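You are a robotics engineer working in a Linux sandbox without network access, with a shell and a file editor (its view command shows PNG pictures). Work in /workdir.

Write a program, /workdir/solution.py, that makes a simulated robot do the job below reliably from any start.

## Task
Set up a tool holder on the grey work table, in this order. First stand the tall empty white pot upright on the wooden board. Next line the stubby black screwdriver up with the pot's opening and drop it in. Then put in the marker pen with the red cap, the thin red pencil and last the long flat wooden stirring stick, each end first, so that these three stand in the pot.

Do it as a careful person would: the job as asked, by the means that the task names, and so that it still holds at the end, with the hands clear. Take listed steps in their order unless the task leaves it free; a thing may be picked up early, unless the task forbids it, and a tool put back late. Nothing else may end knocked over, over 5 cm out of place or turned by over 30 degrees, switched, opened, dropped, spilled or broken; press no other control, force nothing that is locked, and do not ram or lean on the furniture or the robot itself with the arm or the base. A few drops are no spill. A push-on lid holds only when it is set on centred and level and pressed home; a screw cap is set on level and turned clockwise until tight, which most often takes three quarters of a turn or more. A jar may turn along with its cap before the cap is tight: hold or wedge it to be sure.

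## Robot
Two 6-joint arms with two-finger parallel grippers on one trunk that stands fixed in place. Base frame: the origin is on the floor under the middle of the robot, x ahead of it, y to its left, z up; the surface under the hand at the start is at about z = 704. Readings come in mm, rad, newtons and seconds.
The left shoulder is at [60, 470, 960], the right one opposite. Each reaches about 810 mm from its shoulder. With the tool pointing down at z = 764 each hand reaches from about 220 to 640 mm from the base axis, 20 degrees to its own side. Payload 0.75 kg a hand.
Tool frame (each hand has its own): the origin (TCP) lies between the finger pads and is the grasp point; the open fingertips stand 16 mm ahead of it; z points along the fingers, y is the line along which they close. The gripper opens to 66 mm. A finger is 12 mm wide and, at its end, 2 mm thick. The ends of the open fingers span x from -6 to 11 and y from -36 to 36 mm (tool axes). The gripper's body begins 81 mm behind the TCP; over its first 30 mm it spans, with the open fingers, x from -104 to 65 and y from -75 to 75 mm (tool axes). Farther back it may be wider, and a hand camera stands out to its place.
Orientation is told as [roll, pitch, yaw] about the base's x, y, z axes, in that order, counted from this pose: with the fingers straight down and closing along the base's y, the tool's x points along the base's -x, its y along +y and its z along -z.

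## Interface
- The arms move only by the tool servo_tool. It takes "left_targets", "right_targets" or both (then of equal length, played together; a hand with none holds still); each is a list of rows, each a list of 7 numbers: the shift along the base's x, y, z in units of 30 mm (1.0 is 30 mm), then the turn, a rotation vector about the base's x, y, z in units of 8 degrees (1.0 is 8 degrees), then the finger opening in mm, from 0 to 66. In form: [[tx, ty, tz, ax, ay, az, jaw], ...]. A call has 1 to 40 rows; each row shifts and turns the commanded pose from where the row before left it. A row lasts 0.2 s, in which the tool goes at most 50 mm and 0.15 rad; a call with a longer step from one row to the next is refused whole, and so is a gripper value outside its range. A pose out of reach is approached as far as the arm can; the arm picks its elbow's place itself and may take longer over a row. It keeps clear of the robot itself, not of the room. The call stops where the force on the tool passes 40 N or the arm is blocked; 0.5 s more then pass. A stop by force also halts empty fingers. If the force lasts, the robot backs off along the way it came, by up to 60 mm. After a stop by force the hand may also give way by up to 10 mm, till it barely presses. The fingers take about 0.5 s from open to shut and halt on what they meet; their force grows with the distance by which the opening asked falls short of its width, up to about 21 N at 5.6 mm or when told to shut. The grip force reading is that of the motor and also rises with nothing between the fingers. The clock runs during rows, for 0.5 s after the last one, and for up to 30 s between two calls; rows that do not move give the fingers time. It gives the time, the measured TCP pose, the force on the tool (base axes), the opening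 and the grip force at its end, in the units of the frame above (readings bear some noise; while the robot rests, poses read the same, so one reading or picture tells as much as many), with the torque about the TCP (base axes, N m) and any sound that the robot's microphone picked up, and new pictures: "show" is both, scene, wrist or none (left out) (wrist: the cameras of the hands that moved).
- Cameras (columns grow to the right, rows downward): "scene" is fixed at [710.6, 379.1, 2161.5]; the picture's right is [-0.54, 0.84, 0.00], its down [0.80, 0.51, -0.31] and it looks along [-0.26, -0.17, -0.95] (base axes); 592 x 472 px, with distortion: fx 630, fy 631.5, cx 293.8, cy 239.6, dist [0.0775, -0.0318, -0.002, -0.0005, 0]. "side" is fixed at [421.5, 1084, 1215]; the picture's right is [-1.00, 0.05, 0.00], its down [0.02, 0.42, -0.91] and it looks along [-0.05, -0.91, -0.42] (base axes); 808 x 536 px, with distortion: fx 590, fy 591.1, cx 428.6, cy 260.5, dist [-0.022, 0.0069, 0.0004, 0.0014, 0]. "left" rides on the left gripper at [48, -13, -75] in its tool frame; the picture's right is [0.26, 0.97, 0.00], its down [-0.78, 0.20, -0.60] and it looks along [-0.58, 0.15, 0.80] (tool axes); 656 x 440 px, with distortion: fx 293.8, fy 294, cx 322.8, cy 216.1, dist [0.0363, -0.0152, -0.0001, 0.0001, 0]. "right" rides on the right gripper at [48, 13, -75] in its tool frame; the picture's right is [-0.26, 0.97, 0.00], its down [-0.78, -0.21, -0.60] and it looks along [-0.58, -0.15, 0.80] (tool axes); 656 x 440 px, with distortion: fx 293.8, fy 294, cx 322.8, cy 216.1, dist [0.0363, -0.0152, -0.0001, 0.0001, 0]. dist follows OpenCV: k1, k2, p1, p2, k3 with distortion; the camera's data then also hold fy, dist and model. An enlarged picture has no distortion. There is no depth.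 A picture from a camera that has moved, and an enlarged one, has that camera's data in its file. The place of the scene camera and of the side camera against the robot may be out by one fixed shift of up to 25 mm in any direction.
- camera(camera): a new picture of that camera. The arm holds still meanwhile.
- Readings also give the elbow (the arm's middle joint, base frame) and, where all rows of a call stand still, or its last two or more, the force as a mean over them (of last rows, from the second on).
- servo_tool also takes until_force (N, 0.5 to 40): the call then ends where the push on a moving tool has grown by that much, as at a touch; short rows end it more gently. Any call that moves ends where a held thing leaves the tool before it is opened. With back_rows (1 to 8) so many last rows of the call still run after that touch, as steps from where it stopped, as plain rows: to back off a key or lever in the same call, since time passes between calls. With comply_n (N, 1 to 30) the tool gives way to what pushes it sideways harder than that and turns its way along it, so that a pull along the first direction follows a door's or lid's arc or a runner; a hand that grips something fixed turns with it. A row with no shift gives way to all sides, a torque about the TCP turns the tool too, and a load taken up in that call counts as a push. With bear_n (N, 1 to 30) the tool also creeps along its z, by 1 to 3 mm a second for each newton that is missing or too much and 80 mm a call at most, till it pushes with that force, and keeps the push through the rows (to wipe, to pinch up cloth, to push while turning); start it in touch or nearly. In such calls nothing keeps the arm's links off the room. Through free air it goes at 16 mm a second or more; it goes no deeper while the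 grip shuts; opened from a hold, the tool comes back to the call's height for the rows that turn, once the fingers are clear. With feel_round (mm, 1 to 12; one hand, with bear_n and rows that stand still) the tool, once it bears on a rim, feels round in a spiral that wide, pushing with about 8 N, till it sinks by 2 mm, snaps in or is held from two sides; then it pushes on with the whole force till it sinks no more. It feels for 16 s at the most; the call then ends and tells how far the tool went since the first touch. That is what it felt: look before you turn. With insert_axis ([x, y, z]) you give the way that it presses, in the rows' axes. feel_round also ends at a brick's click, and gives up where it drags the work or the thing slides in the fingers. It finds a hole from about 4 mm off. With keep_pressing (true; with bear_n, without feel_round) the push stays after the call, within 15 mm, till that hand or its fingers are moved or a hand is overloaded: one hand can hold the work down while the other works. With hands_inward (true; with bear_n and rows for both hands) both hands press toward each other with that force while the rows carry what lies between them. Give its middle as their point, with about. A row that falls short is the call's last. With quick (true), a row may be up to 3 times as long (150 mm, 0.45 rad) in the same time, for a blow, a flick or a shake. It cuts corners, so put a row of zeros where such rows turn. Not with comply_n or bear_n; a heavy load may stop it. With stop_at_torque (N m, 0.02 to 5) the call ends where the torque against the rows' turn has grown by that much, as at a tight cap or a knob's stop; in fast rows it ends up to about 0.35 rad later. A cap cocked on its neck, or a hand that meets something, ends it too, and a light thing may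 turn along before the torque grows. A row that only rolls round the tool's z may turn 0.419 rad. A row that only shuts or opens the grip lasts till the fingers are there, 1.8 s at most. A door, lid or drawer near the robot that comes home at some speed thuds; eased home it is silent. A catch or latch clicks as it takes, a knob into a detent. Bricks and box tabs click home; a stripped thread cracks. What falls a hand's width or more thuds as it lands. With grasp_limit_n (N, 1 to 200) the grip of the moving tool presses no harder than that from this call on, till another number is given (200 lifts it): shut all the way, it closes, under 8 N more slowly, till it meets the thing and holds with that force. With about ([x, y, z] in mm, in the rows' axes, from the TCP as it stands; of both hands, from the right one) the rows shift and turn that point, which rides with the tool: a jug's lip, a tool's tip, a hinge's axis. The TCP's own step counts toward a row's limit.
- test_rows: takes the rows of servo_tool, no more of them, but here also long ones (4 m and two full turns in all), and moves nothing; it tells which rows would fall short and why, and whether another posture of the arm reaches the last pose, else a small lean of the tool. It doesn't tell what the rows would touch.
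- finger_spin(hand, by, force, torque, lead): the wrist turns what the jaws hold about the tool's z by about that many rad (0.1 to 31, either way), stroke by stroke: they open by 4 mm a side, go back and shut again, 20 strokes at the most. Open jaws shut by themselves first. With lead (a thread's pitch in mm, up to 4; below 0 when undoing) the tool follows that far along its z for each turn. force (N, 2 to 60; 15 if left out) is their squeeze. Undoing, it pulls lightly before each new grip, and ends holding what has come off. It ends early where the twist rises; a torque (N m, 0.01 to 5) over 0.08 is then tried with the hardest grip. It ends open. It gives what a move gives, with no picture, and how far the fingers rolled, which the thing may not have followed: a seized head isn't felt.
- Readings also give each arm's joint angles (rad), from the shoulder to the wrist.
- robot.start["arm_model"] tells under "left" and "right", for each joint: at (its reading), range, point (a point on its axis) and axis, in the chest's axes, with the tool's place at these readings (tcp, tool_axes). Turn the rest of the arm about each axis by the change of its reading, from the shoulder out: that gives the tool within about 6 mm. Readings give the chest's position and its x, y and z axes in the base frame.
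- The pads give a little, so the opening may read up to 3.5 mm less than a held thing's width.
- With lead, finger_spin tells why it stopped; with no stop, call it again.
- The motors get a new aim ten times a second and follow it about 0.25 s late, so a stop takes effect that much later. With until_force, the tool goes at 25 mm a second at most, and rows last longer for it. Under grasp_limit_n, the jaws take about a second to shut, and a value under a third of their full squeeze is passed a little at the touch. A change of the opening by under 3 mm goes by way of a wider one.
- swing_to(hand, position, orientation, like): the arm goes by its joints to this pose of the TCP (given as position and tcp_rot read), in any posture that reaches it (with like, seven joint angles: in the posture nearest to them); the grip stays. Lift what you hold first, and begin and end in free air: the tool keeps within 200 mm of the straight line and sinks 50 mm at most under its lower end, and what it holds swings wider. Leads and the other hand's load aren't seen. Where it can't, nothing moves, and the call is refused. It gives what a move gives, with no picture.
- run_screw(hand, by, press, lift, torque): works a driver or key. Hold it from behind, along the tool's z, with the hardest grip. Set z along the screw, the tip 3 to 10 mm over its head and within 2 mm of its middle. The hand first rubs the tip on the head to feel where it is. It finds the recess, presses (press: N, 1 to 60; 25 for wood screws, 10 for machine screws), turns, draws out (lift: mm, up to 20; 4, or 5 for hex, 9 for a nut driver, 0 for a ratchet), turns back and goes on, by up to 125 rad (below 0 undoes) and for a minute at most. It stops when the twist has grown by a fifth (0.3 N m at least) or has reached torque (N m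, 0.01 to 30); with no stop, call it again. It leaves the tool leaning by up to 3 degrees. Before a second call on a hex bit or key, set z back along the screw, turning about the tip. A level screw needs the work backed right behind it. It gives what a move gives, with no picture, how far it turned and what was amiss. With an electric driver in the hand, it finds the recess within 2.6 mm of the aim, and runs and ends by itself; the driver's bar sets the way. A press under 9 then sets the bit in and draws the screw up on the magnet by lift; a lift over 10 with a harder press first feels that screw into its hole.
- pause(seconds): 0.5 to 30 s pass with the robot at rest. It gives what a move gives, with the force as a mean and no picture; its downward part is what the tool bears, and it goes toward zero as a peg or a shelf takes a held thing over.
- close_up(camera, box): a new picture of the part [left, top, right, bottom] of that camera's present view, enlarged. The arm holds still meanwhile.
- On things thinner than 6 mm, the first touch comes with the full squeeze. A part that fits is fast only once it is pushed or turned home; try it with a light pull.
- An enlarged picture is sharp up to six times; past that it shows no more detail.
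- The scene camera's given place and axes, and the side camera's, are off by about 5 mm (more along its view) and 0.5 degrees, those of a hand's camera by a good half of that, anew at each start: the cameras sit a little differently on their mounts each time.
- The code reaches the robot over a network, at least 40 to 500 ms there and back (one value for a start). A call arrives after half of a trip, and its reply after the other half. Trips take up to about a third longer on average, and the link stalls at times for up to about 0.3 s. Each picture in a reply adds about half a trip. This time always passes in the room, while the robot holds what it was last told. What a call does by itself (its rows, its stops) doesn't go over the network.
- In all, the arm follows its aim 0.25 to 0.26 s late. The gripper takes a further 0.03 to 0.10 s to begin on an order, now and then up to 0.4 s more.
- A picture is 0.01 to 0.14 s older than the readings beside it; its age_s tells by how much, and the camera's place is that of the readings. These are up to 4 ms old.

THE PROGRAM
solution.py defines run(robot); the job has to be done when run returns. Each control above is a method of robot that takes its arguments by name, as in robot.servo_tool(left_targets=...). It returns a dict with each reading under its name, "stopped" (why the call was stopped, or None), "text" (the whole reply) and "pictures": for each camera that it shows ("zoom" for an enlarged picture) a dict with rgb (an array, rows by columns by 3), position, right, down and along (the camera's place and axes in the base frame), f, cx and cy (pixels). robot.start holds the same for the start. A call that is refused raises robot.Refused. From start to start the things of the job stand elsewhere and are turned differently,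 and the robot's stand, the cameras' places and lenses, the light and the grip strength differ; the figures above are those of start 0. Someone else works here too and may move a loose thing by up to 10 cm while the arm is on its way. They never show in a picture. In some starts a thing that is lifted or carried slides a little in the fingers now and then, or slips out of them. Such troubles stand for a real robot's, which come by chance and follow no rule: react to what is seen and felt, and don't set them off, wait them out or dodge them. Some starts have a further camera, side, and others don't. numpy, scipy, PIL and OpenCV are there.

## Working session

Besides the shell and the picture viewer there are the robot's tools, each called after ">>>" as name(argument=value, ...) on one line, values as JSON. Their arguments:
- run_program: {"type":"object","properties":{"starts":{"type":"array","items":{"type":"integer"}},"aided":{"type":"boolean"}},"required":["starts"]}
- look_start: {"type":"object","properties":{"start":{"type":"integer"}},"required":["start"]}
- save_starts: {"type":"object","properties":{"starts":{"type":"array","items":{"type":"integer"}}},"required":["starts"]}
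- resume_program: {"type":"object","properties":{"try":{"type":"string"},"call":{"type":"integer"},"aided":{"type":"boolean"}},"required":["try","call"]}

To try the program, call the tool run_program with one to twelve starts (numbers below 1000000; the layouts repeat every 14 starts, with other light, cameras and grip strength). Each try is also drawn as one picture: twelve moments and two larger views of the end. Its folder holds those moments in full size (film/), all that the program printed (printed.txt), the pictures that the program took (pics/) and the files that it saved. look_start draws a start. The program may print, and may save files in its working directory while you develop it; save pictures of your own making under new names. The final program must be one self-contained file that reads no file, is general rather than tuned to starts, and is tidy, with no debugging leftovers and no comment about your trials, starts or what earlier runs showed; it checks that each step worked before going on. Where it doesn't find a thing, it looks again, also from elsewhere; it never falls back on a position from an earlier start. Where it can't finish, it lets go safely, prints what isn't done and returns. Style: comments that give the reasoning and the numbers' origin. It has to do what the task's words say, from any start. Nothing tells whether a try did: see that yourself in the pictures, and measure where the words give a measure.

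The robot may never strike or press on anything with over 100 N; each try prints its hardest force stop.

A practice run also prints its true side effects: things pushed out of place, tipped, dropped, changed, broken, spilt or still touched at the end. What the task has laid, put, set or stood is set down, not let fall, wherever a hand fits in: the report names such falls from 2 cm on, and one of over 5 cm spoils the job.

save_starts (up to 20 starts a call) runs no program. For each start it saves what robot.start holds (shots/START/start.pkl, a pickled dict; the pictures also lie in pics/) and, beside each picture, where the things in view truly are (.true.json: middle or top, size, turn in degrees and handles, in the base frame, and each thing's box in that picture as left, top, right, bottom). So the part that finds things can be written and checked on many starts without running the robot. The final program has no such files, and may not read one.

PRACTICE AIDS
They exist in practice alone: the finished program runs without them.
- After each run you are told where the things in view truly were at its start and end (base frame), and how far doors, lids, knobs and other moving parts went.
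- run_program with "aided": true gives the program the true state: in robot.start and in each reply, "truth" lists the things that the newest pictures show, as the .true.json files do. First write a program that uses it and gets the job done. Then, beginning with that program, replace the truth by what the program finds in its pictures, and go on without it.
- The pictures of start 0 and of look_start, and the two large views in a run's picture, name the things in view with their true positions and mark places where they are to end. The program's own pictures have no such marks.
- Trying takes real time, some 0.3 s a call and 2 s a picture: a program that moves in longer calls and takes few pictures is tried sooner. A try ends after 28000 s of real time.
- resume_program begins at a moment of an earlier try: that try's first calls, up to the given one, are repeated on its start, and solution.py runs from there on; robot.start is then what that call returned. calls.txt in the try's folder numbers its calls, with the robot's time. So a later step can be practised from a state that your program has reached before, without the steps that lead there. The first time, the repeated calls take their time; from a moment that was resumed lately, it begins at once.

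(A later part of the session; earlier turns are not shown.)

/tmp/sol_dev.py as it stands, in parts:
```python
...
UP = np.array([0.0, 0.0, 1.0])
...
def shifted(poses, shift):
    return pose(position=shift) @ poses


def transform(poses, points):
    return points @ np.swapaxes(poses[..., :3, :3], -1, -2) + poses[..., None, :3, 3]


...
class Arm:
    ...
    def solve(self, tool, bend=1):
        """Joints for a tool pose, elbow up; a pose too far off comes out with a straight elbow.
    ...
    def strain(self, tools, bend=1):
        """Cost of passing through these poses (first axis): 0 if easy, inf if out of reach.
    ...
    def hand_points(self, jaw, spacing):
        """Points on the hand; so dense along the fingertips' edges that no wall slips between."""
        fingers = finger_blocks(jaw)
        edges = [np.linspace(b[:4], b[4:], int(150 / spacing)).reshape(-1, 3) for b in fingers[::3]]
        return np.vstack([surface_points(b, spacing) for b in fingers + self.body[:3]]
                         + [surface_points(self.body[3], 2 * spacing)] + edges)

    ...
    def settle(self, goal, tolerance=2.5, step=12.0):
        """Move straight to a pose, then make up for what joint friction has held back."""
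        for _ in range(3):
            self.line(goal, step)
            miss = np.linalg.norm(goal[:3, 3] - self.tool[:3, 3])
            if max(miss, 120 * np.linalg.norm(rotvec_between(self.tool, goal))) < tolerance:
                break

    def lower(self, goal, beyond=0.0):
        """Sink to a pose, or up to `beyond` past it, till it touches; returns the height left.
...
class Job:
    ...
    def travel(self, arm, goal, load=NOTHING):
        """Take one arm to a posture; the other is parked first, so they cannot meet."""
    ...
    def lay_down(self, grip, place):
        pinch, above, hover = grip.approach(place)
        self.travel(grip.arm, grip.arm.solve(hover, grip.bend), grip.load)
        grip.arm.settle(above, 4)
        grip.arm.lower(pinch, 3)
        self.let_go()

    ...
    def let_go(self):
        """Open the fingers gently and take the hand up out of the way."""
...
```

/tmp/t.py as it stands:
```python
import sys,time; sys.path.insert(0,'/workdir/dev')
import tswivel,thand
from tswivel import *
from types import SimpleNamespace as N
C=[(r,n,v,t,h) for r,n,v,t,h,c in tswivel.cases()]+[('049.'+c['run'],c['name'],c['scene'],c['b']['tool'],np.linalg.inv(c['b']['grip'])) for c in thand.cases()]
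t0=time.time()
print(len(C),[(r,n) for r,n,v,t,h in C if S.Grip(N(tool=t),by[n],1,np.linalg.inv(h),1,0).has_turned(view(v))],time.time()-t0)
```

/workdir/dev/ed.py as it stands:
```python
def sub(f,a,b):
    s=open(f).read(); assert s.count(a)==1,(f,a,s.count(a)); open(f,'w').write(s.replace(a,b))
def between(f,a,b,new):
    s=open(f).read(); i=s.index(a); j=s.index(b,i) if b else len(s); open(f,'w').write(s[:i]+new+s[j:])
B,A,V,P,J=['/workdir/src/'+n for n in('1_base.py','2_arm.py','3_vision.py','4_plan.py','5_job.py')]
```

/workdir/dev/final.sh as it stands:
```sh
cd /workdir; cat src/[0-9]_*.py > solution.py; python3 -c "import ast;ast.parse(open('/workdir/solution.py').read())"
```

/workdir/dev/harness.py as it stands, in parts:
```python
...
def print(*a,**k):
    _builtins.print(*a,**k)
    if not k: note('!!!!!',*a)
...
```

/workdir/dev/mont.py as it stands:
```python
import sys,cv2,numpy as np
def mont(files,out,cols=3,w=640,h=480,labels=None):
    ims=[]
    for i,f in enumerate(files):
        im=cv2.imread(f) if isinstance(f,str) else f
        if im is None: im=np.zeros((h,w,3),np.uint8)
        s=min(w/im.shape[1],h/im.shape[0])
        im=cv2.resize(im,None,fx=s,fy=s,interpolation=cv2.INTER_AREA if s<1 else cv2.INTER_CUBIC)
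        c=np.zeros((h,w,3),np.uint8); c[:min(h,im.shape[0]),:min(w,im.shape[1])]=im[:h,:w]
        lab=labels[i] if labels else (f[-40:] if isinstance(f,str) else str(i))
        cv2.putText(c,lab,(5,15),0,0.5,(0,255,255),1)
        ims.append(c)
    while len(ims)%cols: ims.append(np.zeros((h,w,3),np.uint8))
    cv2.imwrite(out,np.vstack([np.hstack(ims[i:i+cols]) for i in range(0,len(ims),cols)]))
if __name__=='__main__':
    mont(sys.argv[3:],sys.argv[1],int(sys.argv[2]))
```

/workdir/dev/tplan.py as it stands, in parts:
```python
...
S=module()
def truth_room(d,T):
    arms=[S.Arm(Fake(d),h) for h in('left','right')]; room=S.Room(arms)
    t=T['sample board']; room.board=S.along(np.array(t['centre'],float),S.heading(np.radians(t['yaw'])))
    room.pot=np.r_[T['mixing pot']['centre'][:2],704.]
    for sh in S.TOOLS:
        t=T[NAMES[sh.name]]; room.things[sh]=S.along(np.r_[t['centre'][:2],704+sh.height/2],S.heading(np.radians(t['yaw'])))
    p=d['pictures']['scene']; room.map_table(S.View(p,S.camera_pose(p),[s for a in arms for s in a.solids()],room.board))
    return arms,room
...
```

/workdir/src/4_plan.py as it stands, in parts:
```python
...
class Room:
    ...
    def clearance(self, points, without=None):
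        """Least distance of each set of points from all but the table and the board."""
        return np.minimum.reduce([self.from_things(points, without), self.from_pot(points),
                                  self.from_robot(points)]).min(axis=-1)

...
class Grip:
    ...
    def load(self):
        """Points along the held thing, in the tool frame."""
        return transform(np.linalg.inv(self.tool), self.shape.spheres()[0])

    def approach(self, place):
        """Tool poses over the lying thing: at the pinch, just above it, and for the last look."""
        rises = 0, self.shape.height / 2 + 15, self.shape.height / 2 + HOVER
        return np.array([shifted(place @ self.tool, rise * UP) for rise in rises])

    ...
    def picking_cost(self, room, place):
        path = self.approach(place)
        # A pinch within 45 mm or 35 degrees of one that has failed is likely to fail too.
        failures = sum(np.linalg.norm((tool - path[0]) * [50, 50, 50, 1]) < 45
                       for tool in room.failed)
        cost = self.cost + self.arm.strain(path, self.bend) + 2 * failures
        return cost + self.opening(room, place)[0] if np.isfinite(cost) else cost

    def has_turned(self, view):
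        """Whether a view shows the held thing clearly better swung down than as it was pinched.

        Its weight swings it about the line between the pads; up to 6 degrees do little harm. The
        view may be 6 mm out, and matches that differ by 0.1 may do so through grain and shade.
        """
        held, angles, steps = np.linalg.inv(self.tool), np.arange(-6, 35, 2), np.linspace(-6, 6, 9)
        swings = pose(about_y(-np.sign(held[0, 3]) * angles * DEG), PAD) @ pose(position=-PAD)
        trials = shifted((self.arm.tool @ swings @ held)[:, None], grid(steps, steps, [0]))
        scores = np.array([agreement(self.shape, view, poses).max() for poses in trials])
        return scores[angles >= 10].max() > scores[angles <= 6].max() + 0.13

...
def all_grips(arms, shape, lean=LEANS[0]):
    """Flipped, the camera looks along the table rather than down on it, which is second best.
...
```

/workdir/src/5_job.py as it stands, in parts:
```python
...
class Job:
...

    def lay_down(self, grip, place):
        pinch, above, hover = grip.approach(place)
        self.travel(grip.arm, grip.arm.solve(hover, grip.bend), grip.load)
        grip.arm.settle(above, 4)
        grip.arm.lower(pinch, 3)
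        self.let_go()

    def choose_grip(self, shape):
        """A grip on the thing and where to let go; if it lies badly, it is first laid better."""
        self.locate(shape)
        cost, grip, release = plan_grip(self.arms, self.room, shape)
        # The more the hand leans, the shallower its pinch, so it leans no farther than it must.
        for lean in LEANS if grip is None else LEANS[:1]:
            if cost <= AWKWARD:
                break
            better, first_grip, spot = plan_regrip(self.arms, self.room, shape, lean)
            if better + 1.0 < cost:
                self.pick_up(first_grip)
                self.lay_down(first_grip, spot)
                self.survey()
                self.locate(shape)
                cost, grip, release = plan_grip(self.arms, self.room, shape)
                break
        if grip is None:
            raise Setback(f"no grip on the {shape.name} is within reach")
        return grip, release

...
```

View /tmp/v.png

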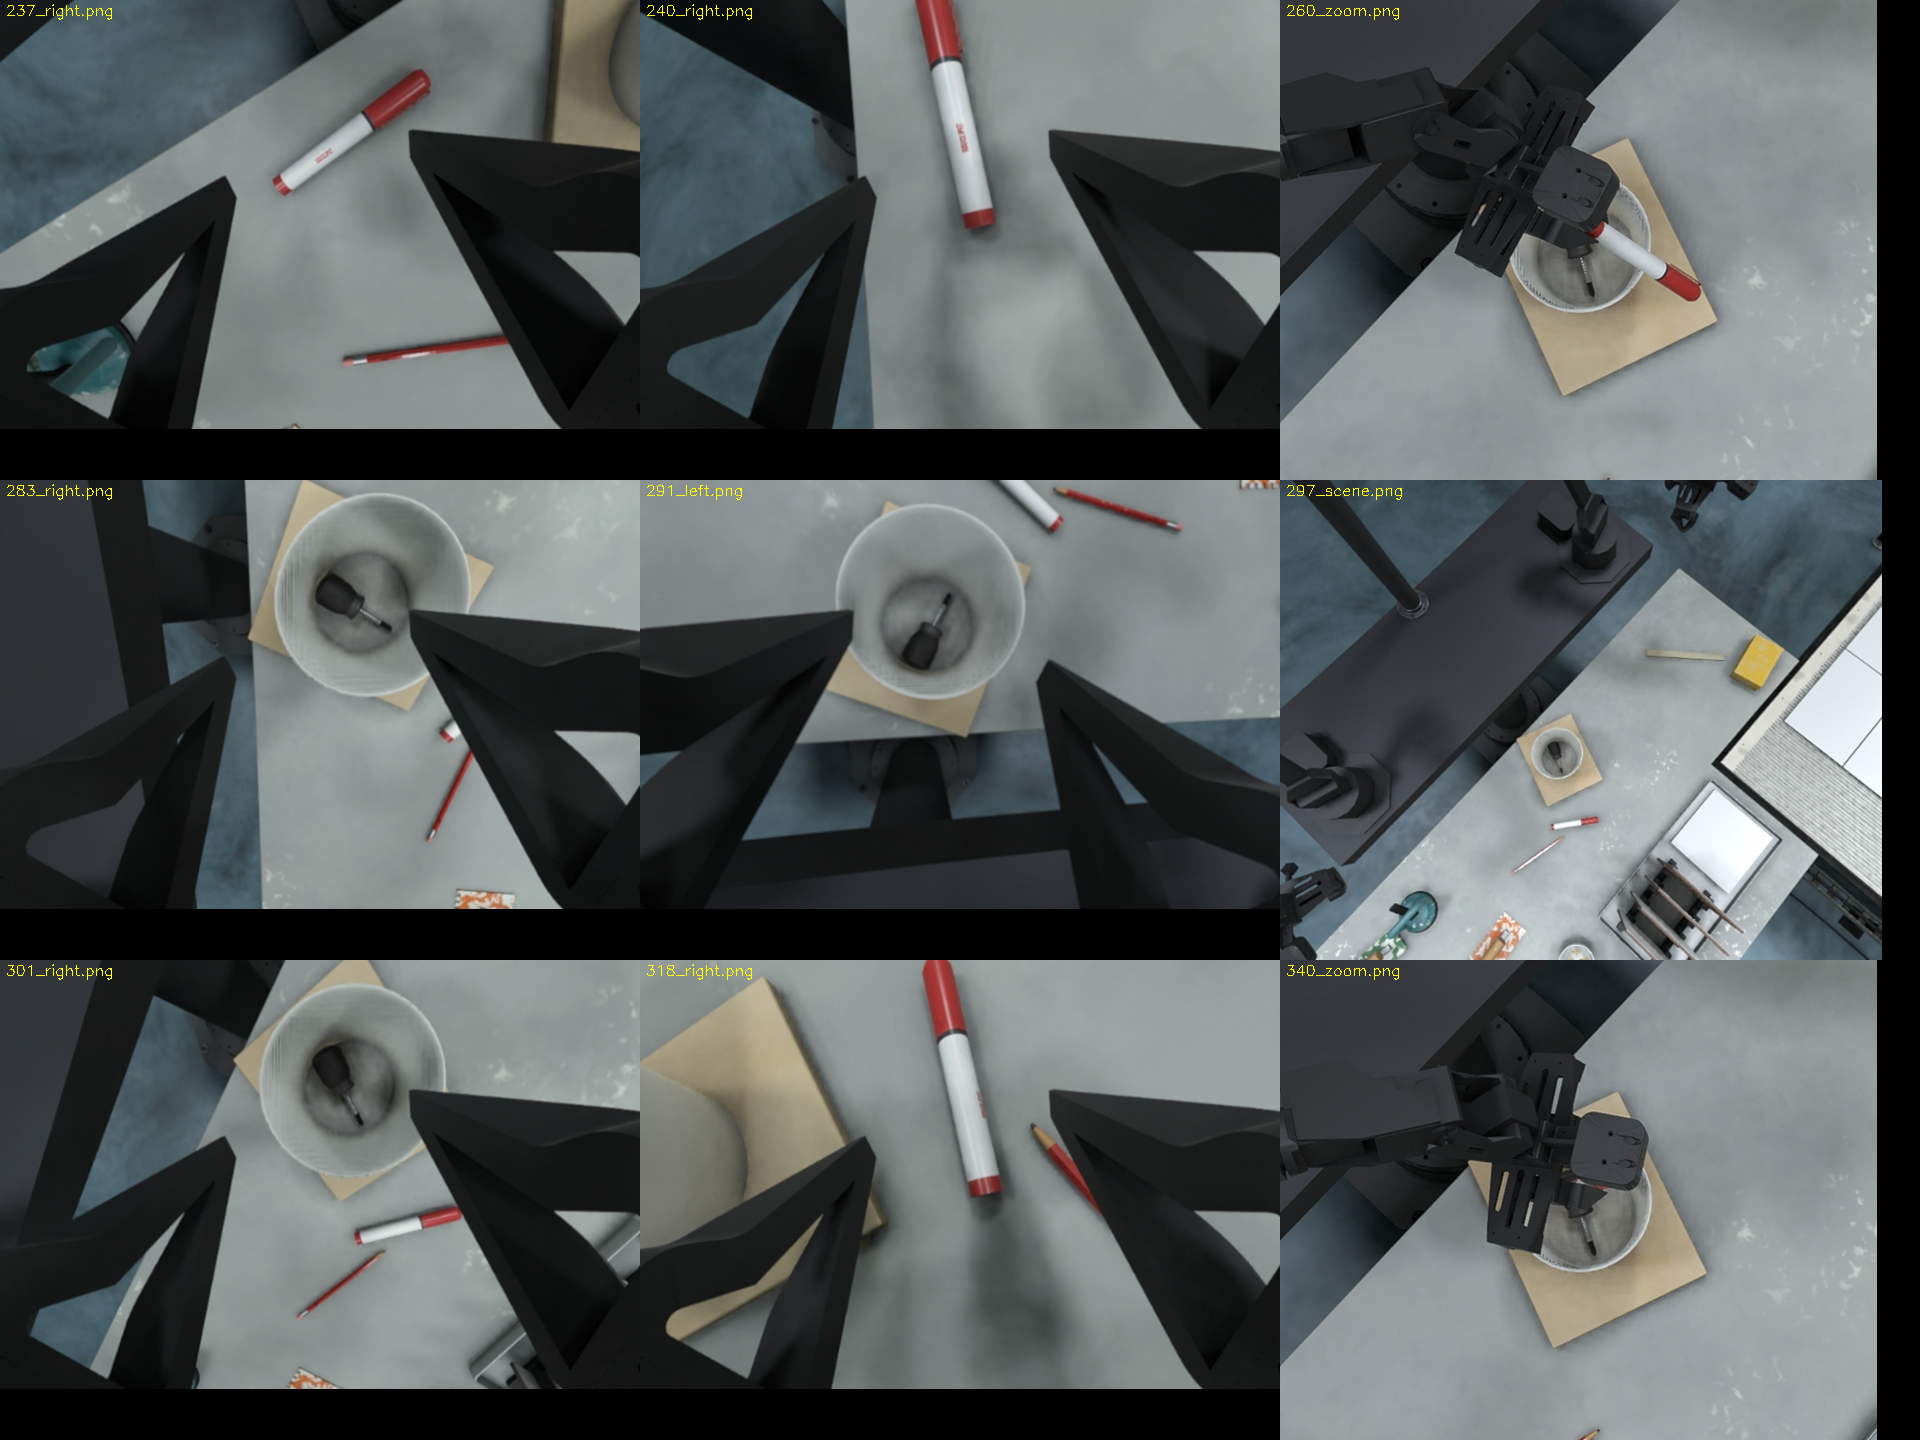

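```bash
cd /workdir; cat > /tmp/e.py <<'EOF'
import sys; sys.path.insert(0,'/workdir/dev')
from ed import *
sub(P,'np.arange(-6, 35, 2)','np.arange(-6, 91, 2)')
between(J,'''    def lay_down(self, grip, place):''','''    def choose_grip''','''    def lay_down(self, grip, place):
        """Lay the held thing on the table, slowly and from high up, in case its end hangs down."""
        arm = grip.arm
        pinch, above, hover = grip.approach(place)
        high = shifted(hover, grip.shape.length / 2 * UP)
        in_reach = np.isfinite(arm.strain(np.array([high, hover]), grip.bend))
        self.travel(arm, arm.solve(high if in_reach else hover, grip.bend), grip.load)
        arm.settle(above, 4, 7)
        arm.lower(pinch, 3)
        self.let_go()

''')
EOF
python3 /tmp/e.py && sh dev/final.sh && python3 dev/lint.py; python3 /tmp/t.py
cat > /tmp/t2.py <<'EOF'
import sys; sys.path.insert(0,'/workdir/dev')
from tplan import *
for s in range(14):
    d,T=load(s); arms,room=truth_room(d,T); room.pot=room.board[:3,3]+[0,0,6]; out=[]
    for sh in S.TOOLS:
        G=sorted([(g.picking_cost(room,room.things[sh]),i,g) for i,g in enumerate(S.all_grips(arms,sh))])[:3]
        for c,i,g in G:
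            if not np.isfinite(c): continue
            p,a,h=g.approach(room.things[sh]); hi=S.shifted(h,sh.length/2*S.UP); pts=g.arm.hand_points(sh.width,11)
            out.append('%s%d:%.0f/%.0f'%(sh.name[:2],np.isfinite(g.arm.strain(np.array([hi,h]),g.bend)),room.clearance(S.transform(np.array([p,a,h]),pts),sh).min(),room.clearance(S.transform(np.linspace(h,hi,8),pts),sh).min()))
    print(s,*out)
EOF
python3 /tmp/t2.py
```

```text
unused global run
unused function run
221 [('018_start48', 'pencil'), ('018_start48', 'pencil'), ('021_start62', 'stick'), ('049.146', 'pencil')] 17.454258680343628
0 sc1:10/59 sc1:13/59 sc1:18/64 ma1:20/25 ma1:28/51 ma1:20/25 pe1:20/52 pe1:26/53 pe1:20/52 st1:293/297 st1:312/316 st1:70/70
1 sc1:60/85 sc1:60/85 sc1:61/75 ma1:35/37 ma1:35/37 ma1:13/18 pe1:36/67 pe1:102/132 pe1:39/68 st1:206/208 st1:249/249 st1:198/199
2 sc1:43/103 sc1:64/107 sc1:43/103 ma1:12/17 ma1:26/42 ma1:23/37 pe1:30/68 pe1:35/70 pe1:40/72 st1:249/255 st1:229/234 st1:211/214
3 sc1:47/82 sc1:47/82 sc1:47/82 ma1:30/75 ma1:41/90 ma1:30/75 pe1:36/60 pe1:15/15 pe1:36/61 st1:202/204 st1:163/165 st1:205/206
4 sc1:41/102 sc1:64/122 sc1:22/81 ma0:37/75 ma1:52/84 ma1:100/100 pe1:124/140 pe1:41/81 pe1:117/138 st1:277/277 st1:266/266 st1:272/277
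5 sc1:28/70 sc1:24/71 sc1:21/71 ma1:13/39 ma1:36/52 ma1:13/39 pe1:45/46 pe1:45/46 pe1:35/35 st1:253/259 st1:272/274 st1:234/238
6 sc1:69/117 sc1:94/139 sc1:101/140 ma1:16/26 ma1:11/14 ma1:14/22 pe0:18/18 pe1:11/11 pe1:18/31 st1:110/122 st1:312/312 st1:78/79
7 sc1:21/33 sc1:44/64 sc1:53/65 ma1:9/11 ma1:9/11 ma1:9/11 pe1:144/175 pe1:140/174 pe1:144/175 st1:210/215 st1:216/216 st1:191/196
8 sc1:95/99 sc1:95/99 sc1:103/110 ma1:21/58 ma1:21/58 ma1:23/63 pe1:26/52 pe1:27/54 pe1:26/52 st1:164/164 st1:164/164 st1:160/160
9 sc1:11/31 sc1:23/34 sc1:11/31 ma1:122/129 ma1:113/147 ma1:102/113 pe1:24/26 pe1:74/112 pe1:33/39 st1:226/226 st1:226/226 st1:226/226
10 sc1:16/68 sc1:19/68 sc1:22/68 ma1:75/100 ma1:39/39 ma1:73/98 pe1:28/30 pe1:49/53 pe1:21/21 st1:259/261 st1:170/173 st1:164/165
11 sc1:85/109 sc1:82/108 sc1:86/111 ma1:73/81 ma1:75/80 ma1:75/80 pe1:16/68 pe1:34/76 pe1:16/68 st1:84/84 st1:270/272 st1:84/84
12 sc1:140/164 sc1:130/137 sc1:112/158 ma1:15/18 ma1:15/18 ma1:22/21 pe1:62/73 pe1:61/76 pe1:62/72 st1:123/126 st1:12/18 st1:131/133
13 sc1:26/90 sc1:50/99 sc1:61/101 ma1:21/67 ma1:17/66 ma1:25/68 pe1:33/57 pe1:32/57 pe1:34/57 st1:297/297 st1:284/284 st1:72/73
```

```bash
cd /workdir; mkdir -p bak/src_053; cp src/*.py bak/src_053/; cp solution.py bak/final_053.py; awk 'length>100' solution.py; diff bak/final_052.py solution.py
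```

```text
1100c1100
<         held, angles, steps = np.linalg.inv(self.tool), np.arange(-6, 35, 2), np.linspace(-6, 6, 9)
---
>         held, angles, steps = np.linalg.inv(self.tool), np.arange(-6, 91, 2), np.linspace(-6, 6, 9)
1530a1531,1532
>         """Lay the held thing on the table, slowly and from high up, in case its end hangs down."""
>         arm = grip.arm
1532,1534c1534,1538
<         self.travel(grip.arm, grip.arm.solve(hover, grip.bend), grip.load)
<         grip.arm.settle(above, 4)
<         grip.arm.lower(pinch, 3)
---
>         high = shifted(hover, grip.shape.length / 2 * UP)
>         in_reach = np.isfinite(arm.strain(np.array([high, hover]), grip.bend))
>         self.travel(arm, arm.solve(high if in_reach else hover, grip.bend), grip.load)
>         arm.settle(above, 4, 7)
>         arm.lower(pinch, 3)
```

>>> run_program(starts=[162,164,165,166,167,168,169,170,171,172,174,177])

```text
start 162: the program ran to its end; ended at 868 s after 642 calls; force stops 0; side effects: none; picture: runs/053_start162/film.png
truly, at the start (base frame, mm): mixing pot middle [427.0, 238.0, 769.0], turned 2.0 degrees; sample board middle [550.0, 37.0, 710.0], turned -12.0 degrees; stubby screwdriver middle [390.0, -435.0, 720.0], turned 63.0 degrees; marker pen middle [458.0, -258.0, 713.0], turned 177.0 degrees; pencil middle [463.0, -198.0, 708.0], turned 5.0 degrees; stirring stick middle [550.0, 337.0, 708.0], turned -1.0 degrees
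truly, at the end (base frame, mm): mixing pot middle [548.0, 60.0, 781.0], turned 13.0 degrees; sample board middle [550.0, 37.0, 710.0], turned -12.0 degrees; stubby screwdriver middle [543.0, 66.0, 734.0], turned -104.0 degrees; marker pen middle [574.0, 36.0, 786.0], turned -35.0 degrees; pencil middle [495.0, 59.0, 805.0], turned -13.0 degrees; stirring stick middle [602.0, 69.0, 839.0], turned 169.0 degrees; lifter lever middle [458.0, -700.0, 766.0], turned to 48.0 degrees (shut 48.0, open 0.0); suction lifter middle [480.0, -700.0, 760.0], turned -90.0 degrees
truly, parts that move: lifter lever turns from 48 (shut) to 0 (open) degrees: 48 at the start, 48 to 48 on the way, 48 at the end
Setback while putting in the screwdriver: the screwdriver met something on its way down
Setback while putting in the screwdriver: the screwdriver is not to be seen in the pot
Setback while putting in the pencil: the pencil is not where it was
Setback while putting in the pencil: the pencil has turned in the fingers
Setback while putting in the pencil: stopped in row 2 (right hand): the held thing left the tool; the commanded pose is now the measured one
Setback while putting in the stick: stopped in row 7 (left hand): the held thing left the tool; the commanded pose is now the measured one

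start 164: the program ran to its end; ended at 438 s after 304 calls; force stops 0; side effects: none; picture: runs/053_start164/film.png
truly, at the start (base frame, mm): mixing pot middle [378.0, 102.0, 769.0], turned 111.0 degrees; sample board middle [388.0, -146.0, 710.0], turned -76.0 degrees; stubby screwdriver middle [491.0, -536.0, 720.0], turned 80.0 degrees; marker pen middle [418.0, -383.0, 713.0], turned 0.0 degrees; pencil middle [384.0, -516.0, 708.0], turned -43.0 degrees; stirring stick middle [473.0, 360.0, 708.0], turned 116.0 degrees
truly, at the end (base frame, mm): mixing pot middle [373.0, -143.0, 781.0], turned 106.0 degrees; sample board middle [388.0, -146.0, 710.0], turned -76.0 degrees; stubby screwdriver middle [370.0, -140.0, 736.0], turned -40.0 degrees; marker pen middle [411.0, -130.0, 787.0], turned -166.0 degrees; pencil middle [336.0, -179.0, 805.0], turned 44.0 degrees; stirring stick middle [390.0, -198.0, 839.0], turned 108.0 degrees; lifter lever middle [358.0, -650.0, 766.0], turned to 48.0 degrees (shut 48.0, open 0.0); suction lifter middle [380.0, -650.0, 760.0], turned -90.0 degrees
truly, parts that move: lifter lever turns from 48 (shut) to 0 (open) degrees: 48 at the start, 48 to 48 on the way, 48 at the end

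start 165: the program ran to its end; ended at 416 s after 350 calls; force stops 0; side effects: none; picture: runs/053_start165/film.png
truly, at the start (base frame, mm): mixing pot middle [386.0, 234.0, 769.0], turned -111.0 degrees; sample board middle [384.0, -40.0, 710.0], turned -22.0 degrees; stubby screwdriver middle [485.0, -446.0, 720.0], turned 116.0 degrees; marker pen middle [315.0, -263.0, 713.0], turned 98.0 degrees; pencil middle [522.0, -279.0, 708.0], turned 76.0 degrees; stirring stick middle [453.0, 461.0, 708.0], turned 38.0 degrees
truly, at the end (base frame, mm): mixing pot middle [392.0, -53.0, 781.0], turned -112.0 degrees; sample board middle [384.0, -40.0, 710.0], turned -22.0 degrees; stubby screwdriver middle [399.0, -53.0, 736.0], turned 125.0 degrees; marker pen middle [348.0, -45.0, 787.0], turned 8.0 degrees; pencil middle [366.0, -100.0, 805.0], turned 60.0 degrees; stirring stick middle [420.0, -3.0, 838.0], turned 58.0 degrees; lifter lever middle [358.0, -600.0, 766.0], turned to 48.0 degrees (shut 48.0, open 0.0); suction lifter middle [380.0, -600.0, 760.0], turned -90.0 degrees
truly, parts that move: lifter lever turns from 48 (shut) to 0 (open) degrees: 48 at the start, 48 to 48 on the way, 48 at the end; feed button slides from 0 (shut) to 4 (open) mm: -0 at the start, -0 to -0 on the way, -0 at the end
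Setback while standing the pot on the board: the pot is not where it was
Setback while putting in the pencil: stopped in row 2 (right hand): the held thing left the tool; the commanded pose is now the measured one

start 166: the program ran to its end; ended at 398 s after 344 calls; force stops 0; side effects: none; picture: runs/053_start166/film.png
truly, at the start (base frame, mm): mixing pot middle [424.0, 144.0, 769.0], turned -7.0 degrees; sample board middle [462.0, -81.0, 710.0], turned -18.0 degrees; stubby screwdriver middle [424.0, -487.0, 720.0], turned 55.0 degrees; marker pen middle [332.0, -227.0, 713.0], turned -180.0 degrees; pencil middle [351.0, -327.0, 708.0], turned 13.0 degrees; stirring stick middle [325.0, 360.0, 708.0], turned 57.0 degrees
truly, at the end (base frame, mm): mixing pot middle [456.0, -69.0, 781.0], turned 28.0 degrees; sample board middle [462.0, -81.0, 710.0], turned -18.0 degrees; stubby screwdriver middle [453.0, -66.0, 736.0], turned -27.0 degrees; marker pen middle [489.0, -50.0, 787.0], turned -152.0 degrees; pencil middle [421.0, -107.0, 805.0], turned -130.0 degrees; stirring stick middle [466.0, -125.0, 838.0], turned -90.0 degrees; lifter lever middle [358.0, -650.0, 766.0], turned to 48.0 degrees (shut 48.0, open 0.0); suction lifter middle [380.0, -650.0, 760.0], turned -90.0 degrees
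truly, parts that move: lifter lever turns from 48 (shut) to 0 (open) degrees: 48 at the start, 48 to 48 on the way, 48 at the end

start 167: the program ran to its end; ended at 380 s after 316 calls; force stops 0; side effects: none; picture: runs/053_start167/film.png
truly, at the start (base frame, mm): mixing pot middle [375.0, 244.0, 769.0], turned -174.0 degrees; sample board middle [400.0, 47.0, 710.0], turned 173.0 degrees; stubby screwdriver middle [352.0, -345.0, 720.0], turned -113.0 degrees; marker pen middle [355.0, -146.0, 713.0], turned -47.0 degrees; pencil middle [343.0, -235.0, 708.0], turned -8.0 degrees; stirring stick middle [458.0, 413.0, 708.0], turned 29.0 degrees
truly, at the end (base frame, mm): mixing pot middle [389.0, 48.0, 781.0], turned -172.0 degrees; sample board middle [400.0, 47.0, 710.0], turned 173.0 degrees; stubby screwdriver middle [384.0, 45.0, 736.0], turned -15.0 degrees; marker pen middle [415.0, 78.0, 787.0], turned -138.0 degrees; pencil middle [376.0, -2.0, 805.0], turned -103.0 degrees; stirring stick middle [417.0, 2.0, 834.0], turned 126.0 degrees; lifter lever middle [358.0, -600.0, 766.0], turned to 48.0 degrees (shut 48.0, open 0.0); suction lifter middle [380.0, -600.0, 760.0], turned -90.0 degrees
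truly, parts that move: lifter lever turns from 48 (shut) to 0 (open) degrees: 48 at the start, 48 to 48 on the way, 48 at the end

start 168: the program ran to its end; ended at 571 s after 458 calls; force stops 0; side effects: none; picture: runs/053_start168/film.png
truly, at the start (base frame, mm): mixing pot middle [526.0, 339.0, 769.0], turned 16.0 degrees; sample board middle [458.0, 29.0, 710.0], turned -172.0 degrees; stubby screwdriver middle [353.0, -187.0, 720.0], turned -175.0 degrees; marker pen middle [364.0, -133.0, 713.0], turned 176.0 degrees; pencil middle [505.0, -195.0, 708.0], turned -170.0 degrees; stirring stick middle [466.0, 543.0, 708.0], turned -21.0 degrees; tiling sponge middle [680.0, 475.0, 727.0]
truly, at the end (base frame, mm): mixing pot middle [468.0, 41.0, 781.0], turned 22.0 degrees; sample board middle [458.0, 29.0, 710.0], turned -172.0 degrees; stubby screwdriver middle [474.0, 42.0, 734.0], turned -145.0 degrees; marker pen middle [455.0, 75.0, 787.0], turned 91.0 degrees; pencil middle [453.0, -6.0, 804.0], turned -110.0 degrees; stirring stick middle [516.0, 13.0, 839.0], turned -17.0 degrees; lifter lever middle [408.0, -700.0, 766.0], turned to 48.0 degrees (shut 48.0, open 0.0); suction lifter middle [430.0, -700.0, 760.0], turned -90.0 degrees
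truly, parts that move: lifter lever turns from 48 (shut) to 0 (open) degrees: 48 at the start, 48 to 48 on the way, 48 at the end
Setback while putting in the marker: the marker has turned in the fingers

start 169: the program ran to its end; ended at 491 s after 387 calls; force stops 0; side effects: none; picture: runs/053_start169/film.png
truly, at the start (base frame, mm): mixing pot middle [471.0, 279.0, 769.0], turned -174.0 degrees; sample board middle [389.0, 36.0, 710.0], turned 98.0 degrees; stubby screwdriver middle [377.0, -335.0, 720.0], turned 61.0 degrees; marker pen middle [430.0, -120.0, 713.0], turned 0.0 degrees; pencil middle [512.0, -280.0, 708.0], turned -144.0 degrees; stirring stick middle [519.0, 475.0, 708.0], turned 123.0 degrees
truly, at the end (base frame, mm): mixing pot middle [394.0, 33.0, 781.0], turned -171.0 degrees; sample board middle [389.0, 36.0, 710.0], turned 98.0 degrees; stubby screwdriver middle [402.0, 37.0, 736.0], turned 139.0 degrees; marker pen middle [405.0, 73.0, 788.0], turned 73.0 degrees; pencil middle [374.0, -13.0, 804.0], turned -106.0 degrees; stirring stick middle [340.0, 14.0, 838.0], turned -162.0 degrees; lifter lever middle [408.0, -700.0, 766.0], turned to 48.0 degrees (shut 48.0, open 0.0); suction lifter middle [430.0, -700.0, 760.0], turned -90.0 degrees
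truly, parts that move: lifter lever turns from 48 (shut) to 0 (open) degrees: 48 at the start, 48 to 48 on the way, 48 at the end

start 170: the program ran to its end; ended at 429 s after 339 calls; force stops 0; side effects: none; picture: runs/053_start170/film.png
truly, at the start (base frame, mm): mixing pot middle [365.0, 486.0, 769.0], turned 38.0 degrees; sample board middle [381.0, 100.0, 710.0], turned 66.0 degrees; stubby screwdriver middle [510.0, -226.0, 720.0], turned -4.0 degrees; marker pen middle [402.0, -93.0, 713.0], turned -14.0 degrees; pencil middle [307.0, -186.0, 708.0], turned 24.0 degrees; stirring stick middle [393.0, 610.0, 708.0], turned 2.0 degrees
truly, at the end (base frame, mm): mixing pot middle [390.0, 108.0, 781.0], turned 38.0 degrees; sample board middle [381.0, 100.0, 710.0], turned 66.0 degrees; stubby screwdriver middle [398.0, 107.0, 737.0], turned -131.0 degrees; marker pen middle [402.0, 68.0, 787.0], turned 107.0 degrees; pencil middle [351.0, 142.0, 805.0], turned 132.0 degrees; stirring stick middle [337.0, 90.0, 839.0], turned -151.0 degrees; lifter lever middle [358.0, -600.0, 766.0], turned to 48.0 degrees (shut 48.0, open 0.0); suction lifter middle [380.0, -600.0, 760.0], turned -90.0 degrees
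truly, parts that move: lifter lever turns from 48 (shut) to 0 (open) degrees: 48 at the start, 48 to 48 on the way, 48 at the end

start 171: the program ran to its end; ended at 402 s after 311 calls; force stops 0; side effects: none; picture: runs/053_start171/film.png
truly, at the start (base frame, mm): mixing pot middle [403.0, 213.0, 769.0], turned -82.0 degrees; sample board middle [415.0, -41.0, 710.0], turned 16.0 degrees; stubby screwdriver middle [451.0, -349.0, 720.0], turned -22.0 degrees; marker pen middle [585.0, -186.0, 713.0], turned 77.0 degrees; pencil middle [427.0, -245.0, 708.0], turned 144.0 degrees; stirring stick middle [438.0, 470.0, 708.0], turned -101.0 degrees
truly, at the end (base frame, mm): mixing pot middle [420.0, -56.0, 781.0], turned -86.0 degrees; sample board middle [415.0, -41.0, 710.0], turned 16.0 degrees; stubby screwdriver middle [422.0, -58.0, 736.0], turned 116.0 degrees; marker pen middle [436.0, -20.0, 787.0], turned -119.0 degrees; pencil middle [382.0, -93.0, 805.0], turned 48.0 degrees; stirring stick middle [362.0, -58.0, 838.0], turned 4.0 degrees; lifter lever middle [408.0, -650.0, 766.0], turned to 48.0 degrees (shut 48.0, open 0.0); suction lifter middle [430.0, -650.0, 760.0], turned -90.0 degrees
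truly, parts that move: lifter lever turns from 48 (shut) to 0 (open) degrees: 48 at the start, 48 to 48 on the way, 48 at the end

start 172: the program ran to its end; ended at 575 s after 519 calls; force stops 0; side effects: none; picture: runs/053_start172/film.png
truly, at the start (base frame, mm): mixing pot middle [333.0, 179.0, 769.0], turned -178.0 degrees; sample board middle [381.0, -52.0, 710.0], turned 147.0 degrees; stubby screwdriver middle [312.0, -480.0, 720.0], turned -143.0 degrees; marker pen middle [509.0, -245.0, 713.0], turned 21.0 degrees; pencil middle [476.0, -419.0, 708.0], turned -69.0 degrees; stirring stick middle [439.0, 316.0, 708.0], turned -164.0 degrees
truly, at the end (base frame, mm): mixing pot middle [389.0, -59.0, 781.0], turned -177.0 degrees; sample board middle [381.0, -52.0, 710.0], turned 147.0 degrees; stubby screwdriver middle [393.0, -62.0, 736.0], turned 132.0 degrees; marker pen middle [375.0, -79.0, 787.0], turned 34.0 degrees; pencil middle [476.0, -419.0, 708.0], turned -69.0 degrees; stirring stick middle [439.0, 316.0, 708.0], turned -164.0 degrees
truly, parts that move: lifter lever turns from 48 (shut) to 0 (open) degrees: 48 at the start, 48 to 48 on the way, 48 at the end
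Setback while putting in the marker: stopped (right hand): the held thing left the tool; the commanded pose is now the measured one
Setback while putting in the marker: the marker is not to be seen in the pot
Setback while putting in the marker: the marker is not to be seen
Setback while putting in the marker: the marker is not to be seen
Setback while putting in the marker: the marker is not to be seen
Setback while putting in the marker: the marker is not to be seen
Setback while putting in the marker: the marker is not to be seen
Setback while putting in the marker: the marker is not to be seen
Not done: putting in the marker; putting in the pencil; putting in the stick

start 174: the program ran to its end; ended at 470 s after 349 calls; force stops 0; side effects: none; picture: runs/053_start174/film.png
truly, at the start (base frame, mm): mixing pot middle [486.0, 91.0, 769.0], turned 78.0 degrees; sample board middle [407.0, -137.0, 710.0], turned 2.0 degrees; stubby screwdriver middle [476.0, -505.0, 720.0], turned -134.0 degrees; marker pen middle [555.0, -293.0, 713.0], turned 162.0 degrees; pencil middle [361.0, -325.0, 708.0], turned -144.0 degrees; stirring stick middle [482.0, 283.0, 708.0], turned 10.0 degrees
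truly, at the end (base frame, mm): mixing pot middle [396.0, -141.0, 781.0], turned 101.0 degrees; sample board middle [407.0, -137.0, 710.0], turned 2.0 degrees; stubby screwdriver middle [391.0, -140.0, 729.0], turned -27.0 degrees; marker pen middle [434.0, -131.0, 787.0], turned 18.0 degrees; pencil middle [385.0, -192.0, 805.0], turned -106.0 degrees; stirring stick middle [393.0, -83.0, 839.0], turned -91.0 degrees; lifter lever middle [408.0, -650.0, 766.0], turned to 48.0 degrees (shut 48.0, open 0.0); suction lifter middle [430.0, -650.0, 760.0], turned -90.0 degrees
truly, parts that move: lifter lever turns from 48 (shut) to 0 (open) degrees: 48 at the start, 48 to 48 on the way, 48 at the end
Setback while putting in the screwdriver: the screwdriver is not where it was

start 177: the program ran to its end; ended at 479 s after 355 calls; force stops 0; side effects: none; picture: runs/053_start177/film.png
truly, at the start (base frame, mm): mixing pot middle [460.0, 213.0, 769.0], turned -131.0 degrees; sample board middle [442.0, -13.0, 710.0], turned 4.0 degrees; stubby screwdriver middle [335.0, -377.0, 720.0], turned -41.0 degrees; marker pen middle [554.0, -194.0, 713.0], turned -61.0 degrees; pencil middle [365.0, -202.0, 708.0], turned -49.0 degrees; stirring stick middle [411.0, 364.0, 708.0], turned -8.0 degrees
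truly, at the end (base frame, mm): mixing pot middle [444.0, -23.0, 781.0], turned -133.0 degrees; sample board middle [442.0, -13.0, 710.0], turned 4.0 degrees; stubby screwdriver middle [440.0, -30.0, 736.0], turned 112.0 degrees; marker pen middle [477.0, -3.0, 787.0], turned 32.0 degrees; pencil middle [398.0, -49.0, 805.0], turned 29.0 degrees; stirring stick middle [388.0, -11.0, 838.0], turned 163.0 degrees
```

```bash
cd /workdir/runs/053_start172/pics; ls | grep png | tr '\n' ' '; echo; ls ../../053_start162/pics | grep png | tr '\n' ' '; echo;  ls ../../053_start168/pics | grep zoom.png | tr '\n' ' '; cd /workdir; cat > /tmp/v2.py <<'EOF'
import sys,glob,cv2; sys.path.insert(0,'/workdir/dev')
from mont import mont
F=sorted(glob.glob('runs/053_start172/pics/*.png')); Z=[i for i,f in enumerate(F) if 'zoom' in f]
i=Z[3]; mont(F[i:i+6],'/tmp/v.png',3,640,440)
EOF
python3 /tmp/v2.py; cat dev/lib.py | head -30; cat $(ls runs/053_start172/pics/*right*.json | tail -1) | head -c 700
```

```text
000_left.png 000_right.png 000_scene.png 000_side.png 008_scene.png 012_left.png 016_left.png 019_left.png 023_left.png 026_left.png 029_left.png 037_right.png 041_right.png 045_right.png 050_right.png 055_right.png 058_right.png 063_scene.png 064_zoom.png 065_scene.png 068_left.png 074_left.png 091_zoom.png 109_left.png 113_scene.png 116_right.png 120_right.png 140_zoom.png 160_right.png 165_scene.png 169_right.png 177_right.png 197_zoom.png 207_scene.png 211_right.png 214_right.png 222_left.png 228_left.png 247_zoom.png 279_right.png 283_right.png 287_scene.png 291_right.png 294_right.png 295_zoom.png 296_zoom.png 297_zoom.png 302_right.png 303_zoom.png 307_right.png 311_right.png 317_left.png 324_right.png 329_left.png 332_scene.png 336_right.png 339_right.png 340_zoom.png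 341_zoom.png 342_zoom.png 347_right.png 348_zoom.png 352_right.png 356_right.png 362_left.png 368_right.png 371_right.png 377_left.png 380_scene.png 384_right.png 387_right.png 388_zoom.png 389_zoom.png 390_zoom.png 395_right.png 396_zoom.png 399_right.png 404_right.png 410_left.png 416_right.png 421_left.png 425_scene.png 429_right.png 432_right.png 433_zoom.png 434_zoom.png 435_zoom.png 440_right.png 441_zoom.png 444_right.png 448_right.png 455_left.png 461_right.png 466_left.png 469_scene.png 473_right.png 476_right.png 477_zoom.png 478_zoom.png 479_zoom.png 484_right.png 485_zoom.png 488_right.png 492_right.png 499_left.png 505_right.png 509_right.png 514_left.png 517_scene.png 521_right.png 524_right.png 525_zoom.png 526_zoom.png 527_zoom.png 532_right.png 533_zoom.png 536_right.png 543_left.png 550_right.png 554_right.png 559_left.png 
000_left.png 000_right.png 000_scene.png 000_side.png 008_scene.png 013_left.png 016_left.png 020_left.png 024_left.png 027_left.png 029_left.png 038_right.png 041_right.png 044_right.png 049_right.png 053_right.png 055_right.png 060_scene.png 061_zoom.png 062_scene.png 065_left.png 070_left.png 088_zoom.png 106_left.png 110_scene.png 113_right.png 117_right.png 139_zoom.png 174_scene.png 178_left.png 186_right.png 191_right.png 197_right.png 217_zoom.png 247_left.png 254_right.png 259_scene.png 263_left.png 267_scene.png 271_right.png 277_right.png 305_scene.png 309_right.png 321_left.png 347_zoom.png 374_left.png 379_scene.png 383_right.png 384_zoom.png 385_zoom.png 386_zoom.png 387_zoom.png 389_right.png 391_right.png 398_left.png 405_right.png 410_left.png 417_right.png 421_scene.png 425_right.png 431_right.png 452_zoom.png 473_scene.png 477_left.png 484_right.png 486_right.png 487_zoom.png 488_zoom.png 489_zoom.png 490_zoom.png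 492_right.png 494_right.png 502_left.png 508_right.png 510_right.png 516_left.png 523_right.png 542_scene.png 546_left.png 553_right.png 555_right.png 558_right.png 579_zoom.png 604_left.png 608_scene.png 611_left.png 616_left.png 635_scene.png 638_left.png 643_left.png 665_zoom.png 690_left.png 
063_zoom.png 094_zoom.png 192_zoom.png 306_zoom.png 372_zoom.png 423_zoom.png 476_zoom.png import sys,glob,types
sys.path.insert(0,'/workdir/dev')
from common import *
def source(): return ''.join(open(f).read() for f in sorted(glob.glob('/workdir/src/[0-9]_*.py')))
def module():
    open('/tmp/sol_dev.py','w').write(source()); sys.path.insert(0,'/tmp')
    import sol_dev; return sol_dev
NAMES={'board':'sample board','screwdriver':'stubby screwdriver','marker':'marker pen','pencil':'pencil','stick':'stirring stick'}
class Fake:
    def __init__(s,start): s.start=start
{"position": [542.3, -523.4, 943.5], "right": [0.0198, -0.9966, -0.0799], "down": [-0.9696, -0.0387, 0.2417], "along": [-0.244, 0.0727, -0.9671], "f": 293.8, "cx": 322.8, "cy": 216.1, "fy": 294.0, "dist": [0.0363, -0.0152, -0.0001, 0.0001, 0], "model": "radial", "age_s": 0.037}
```

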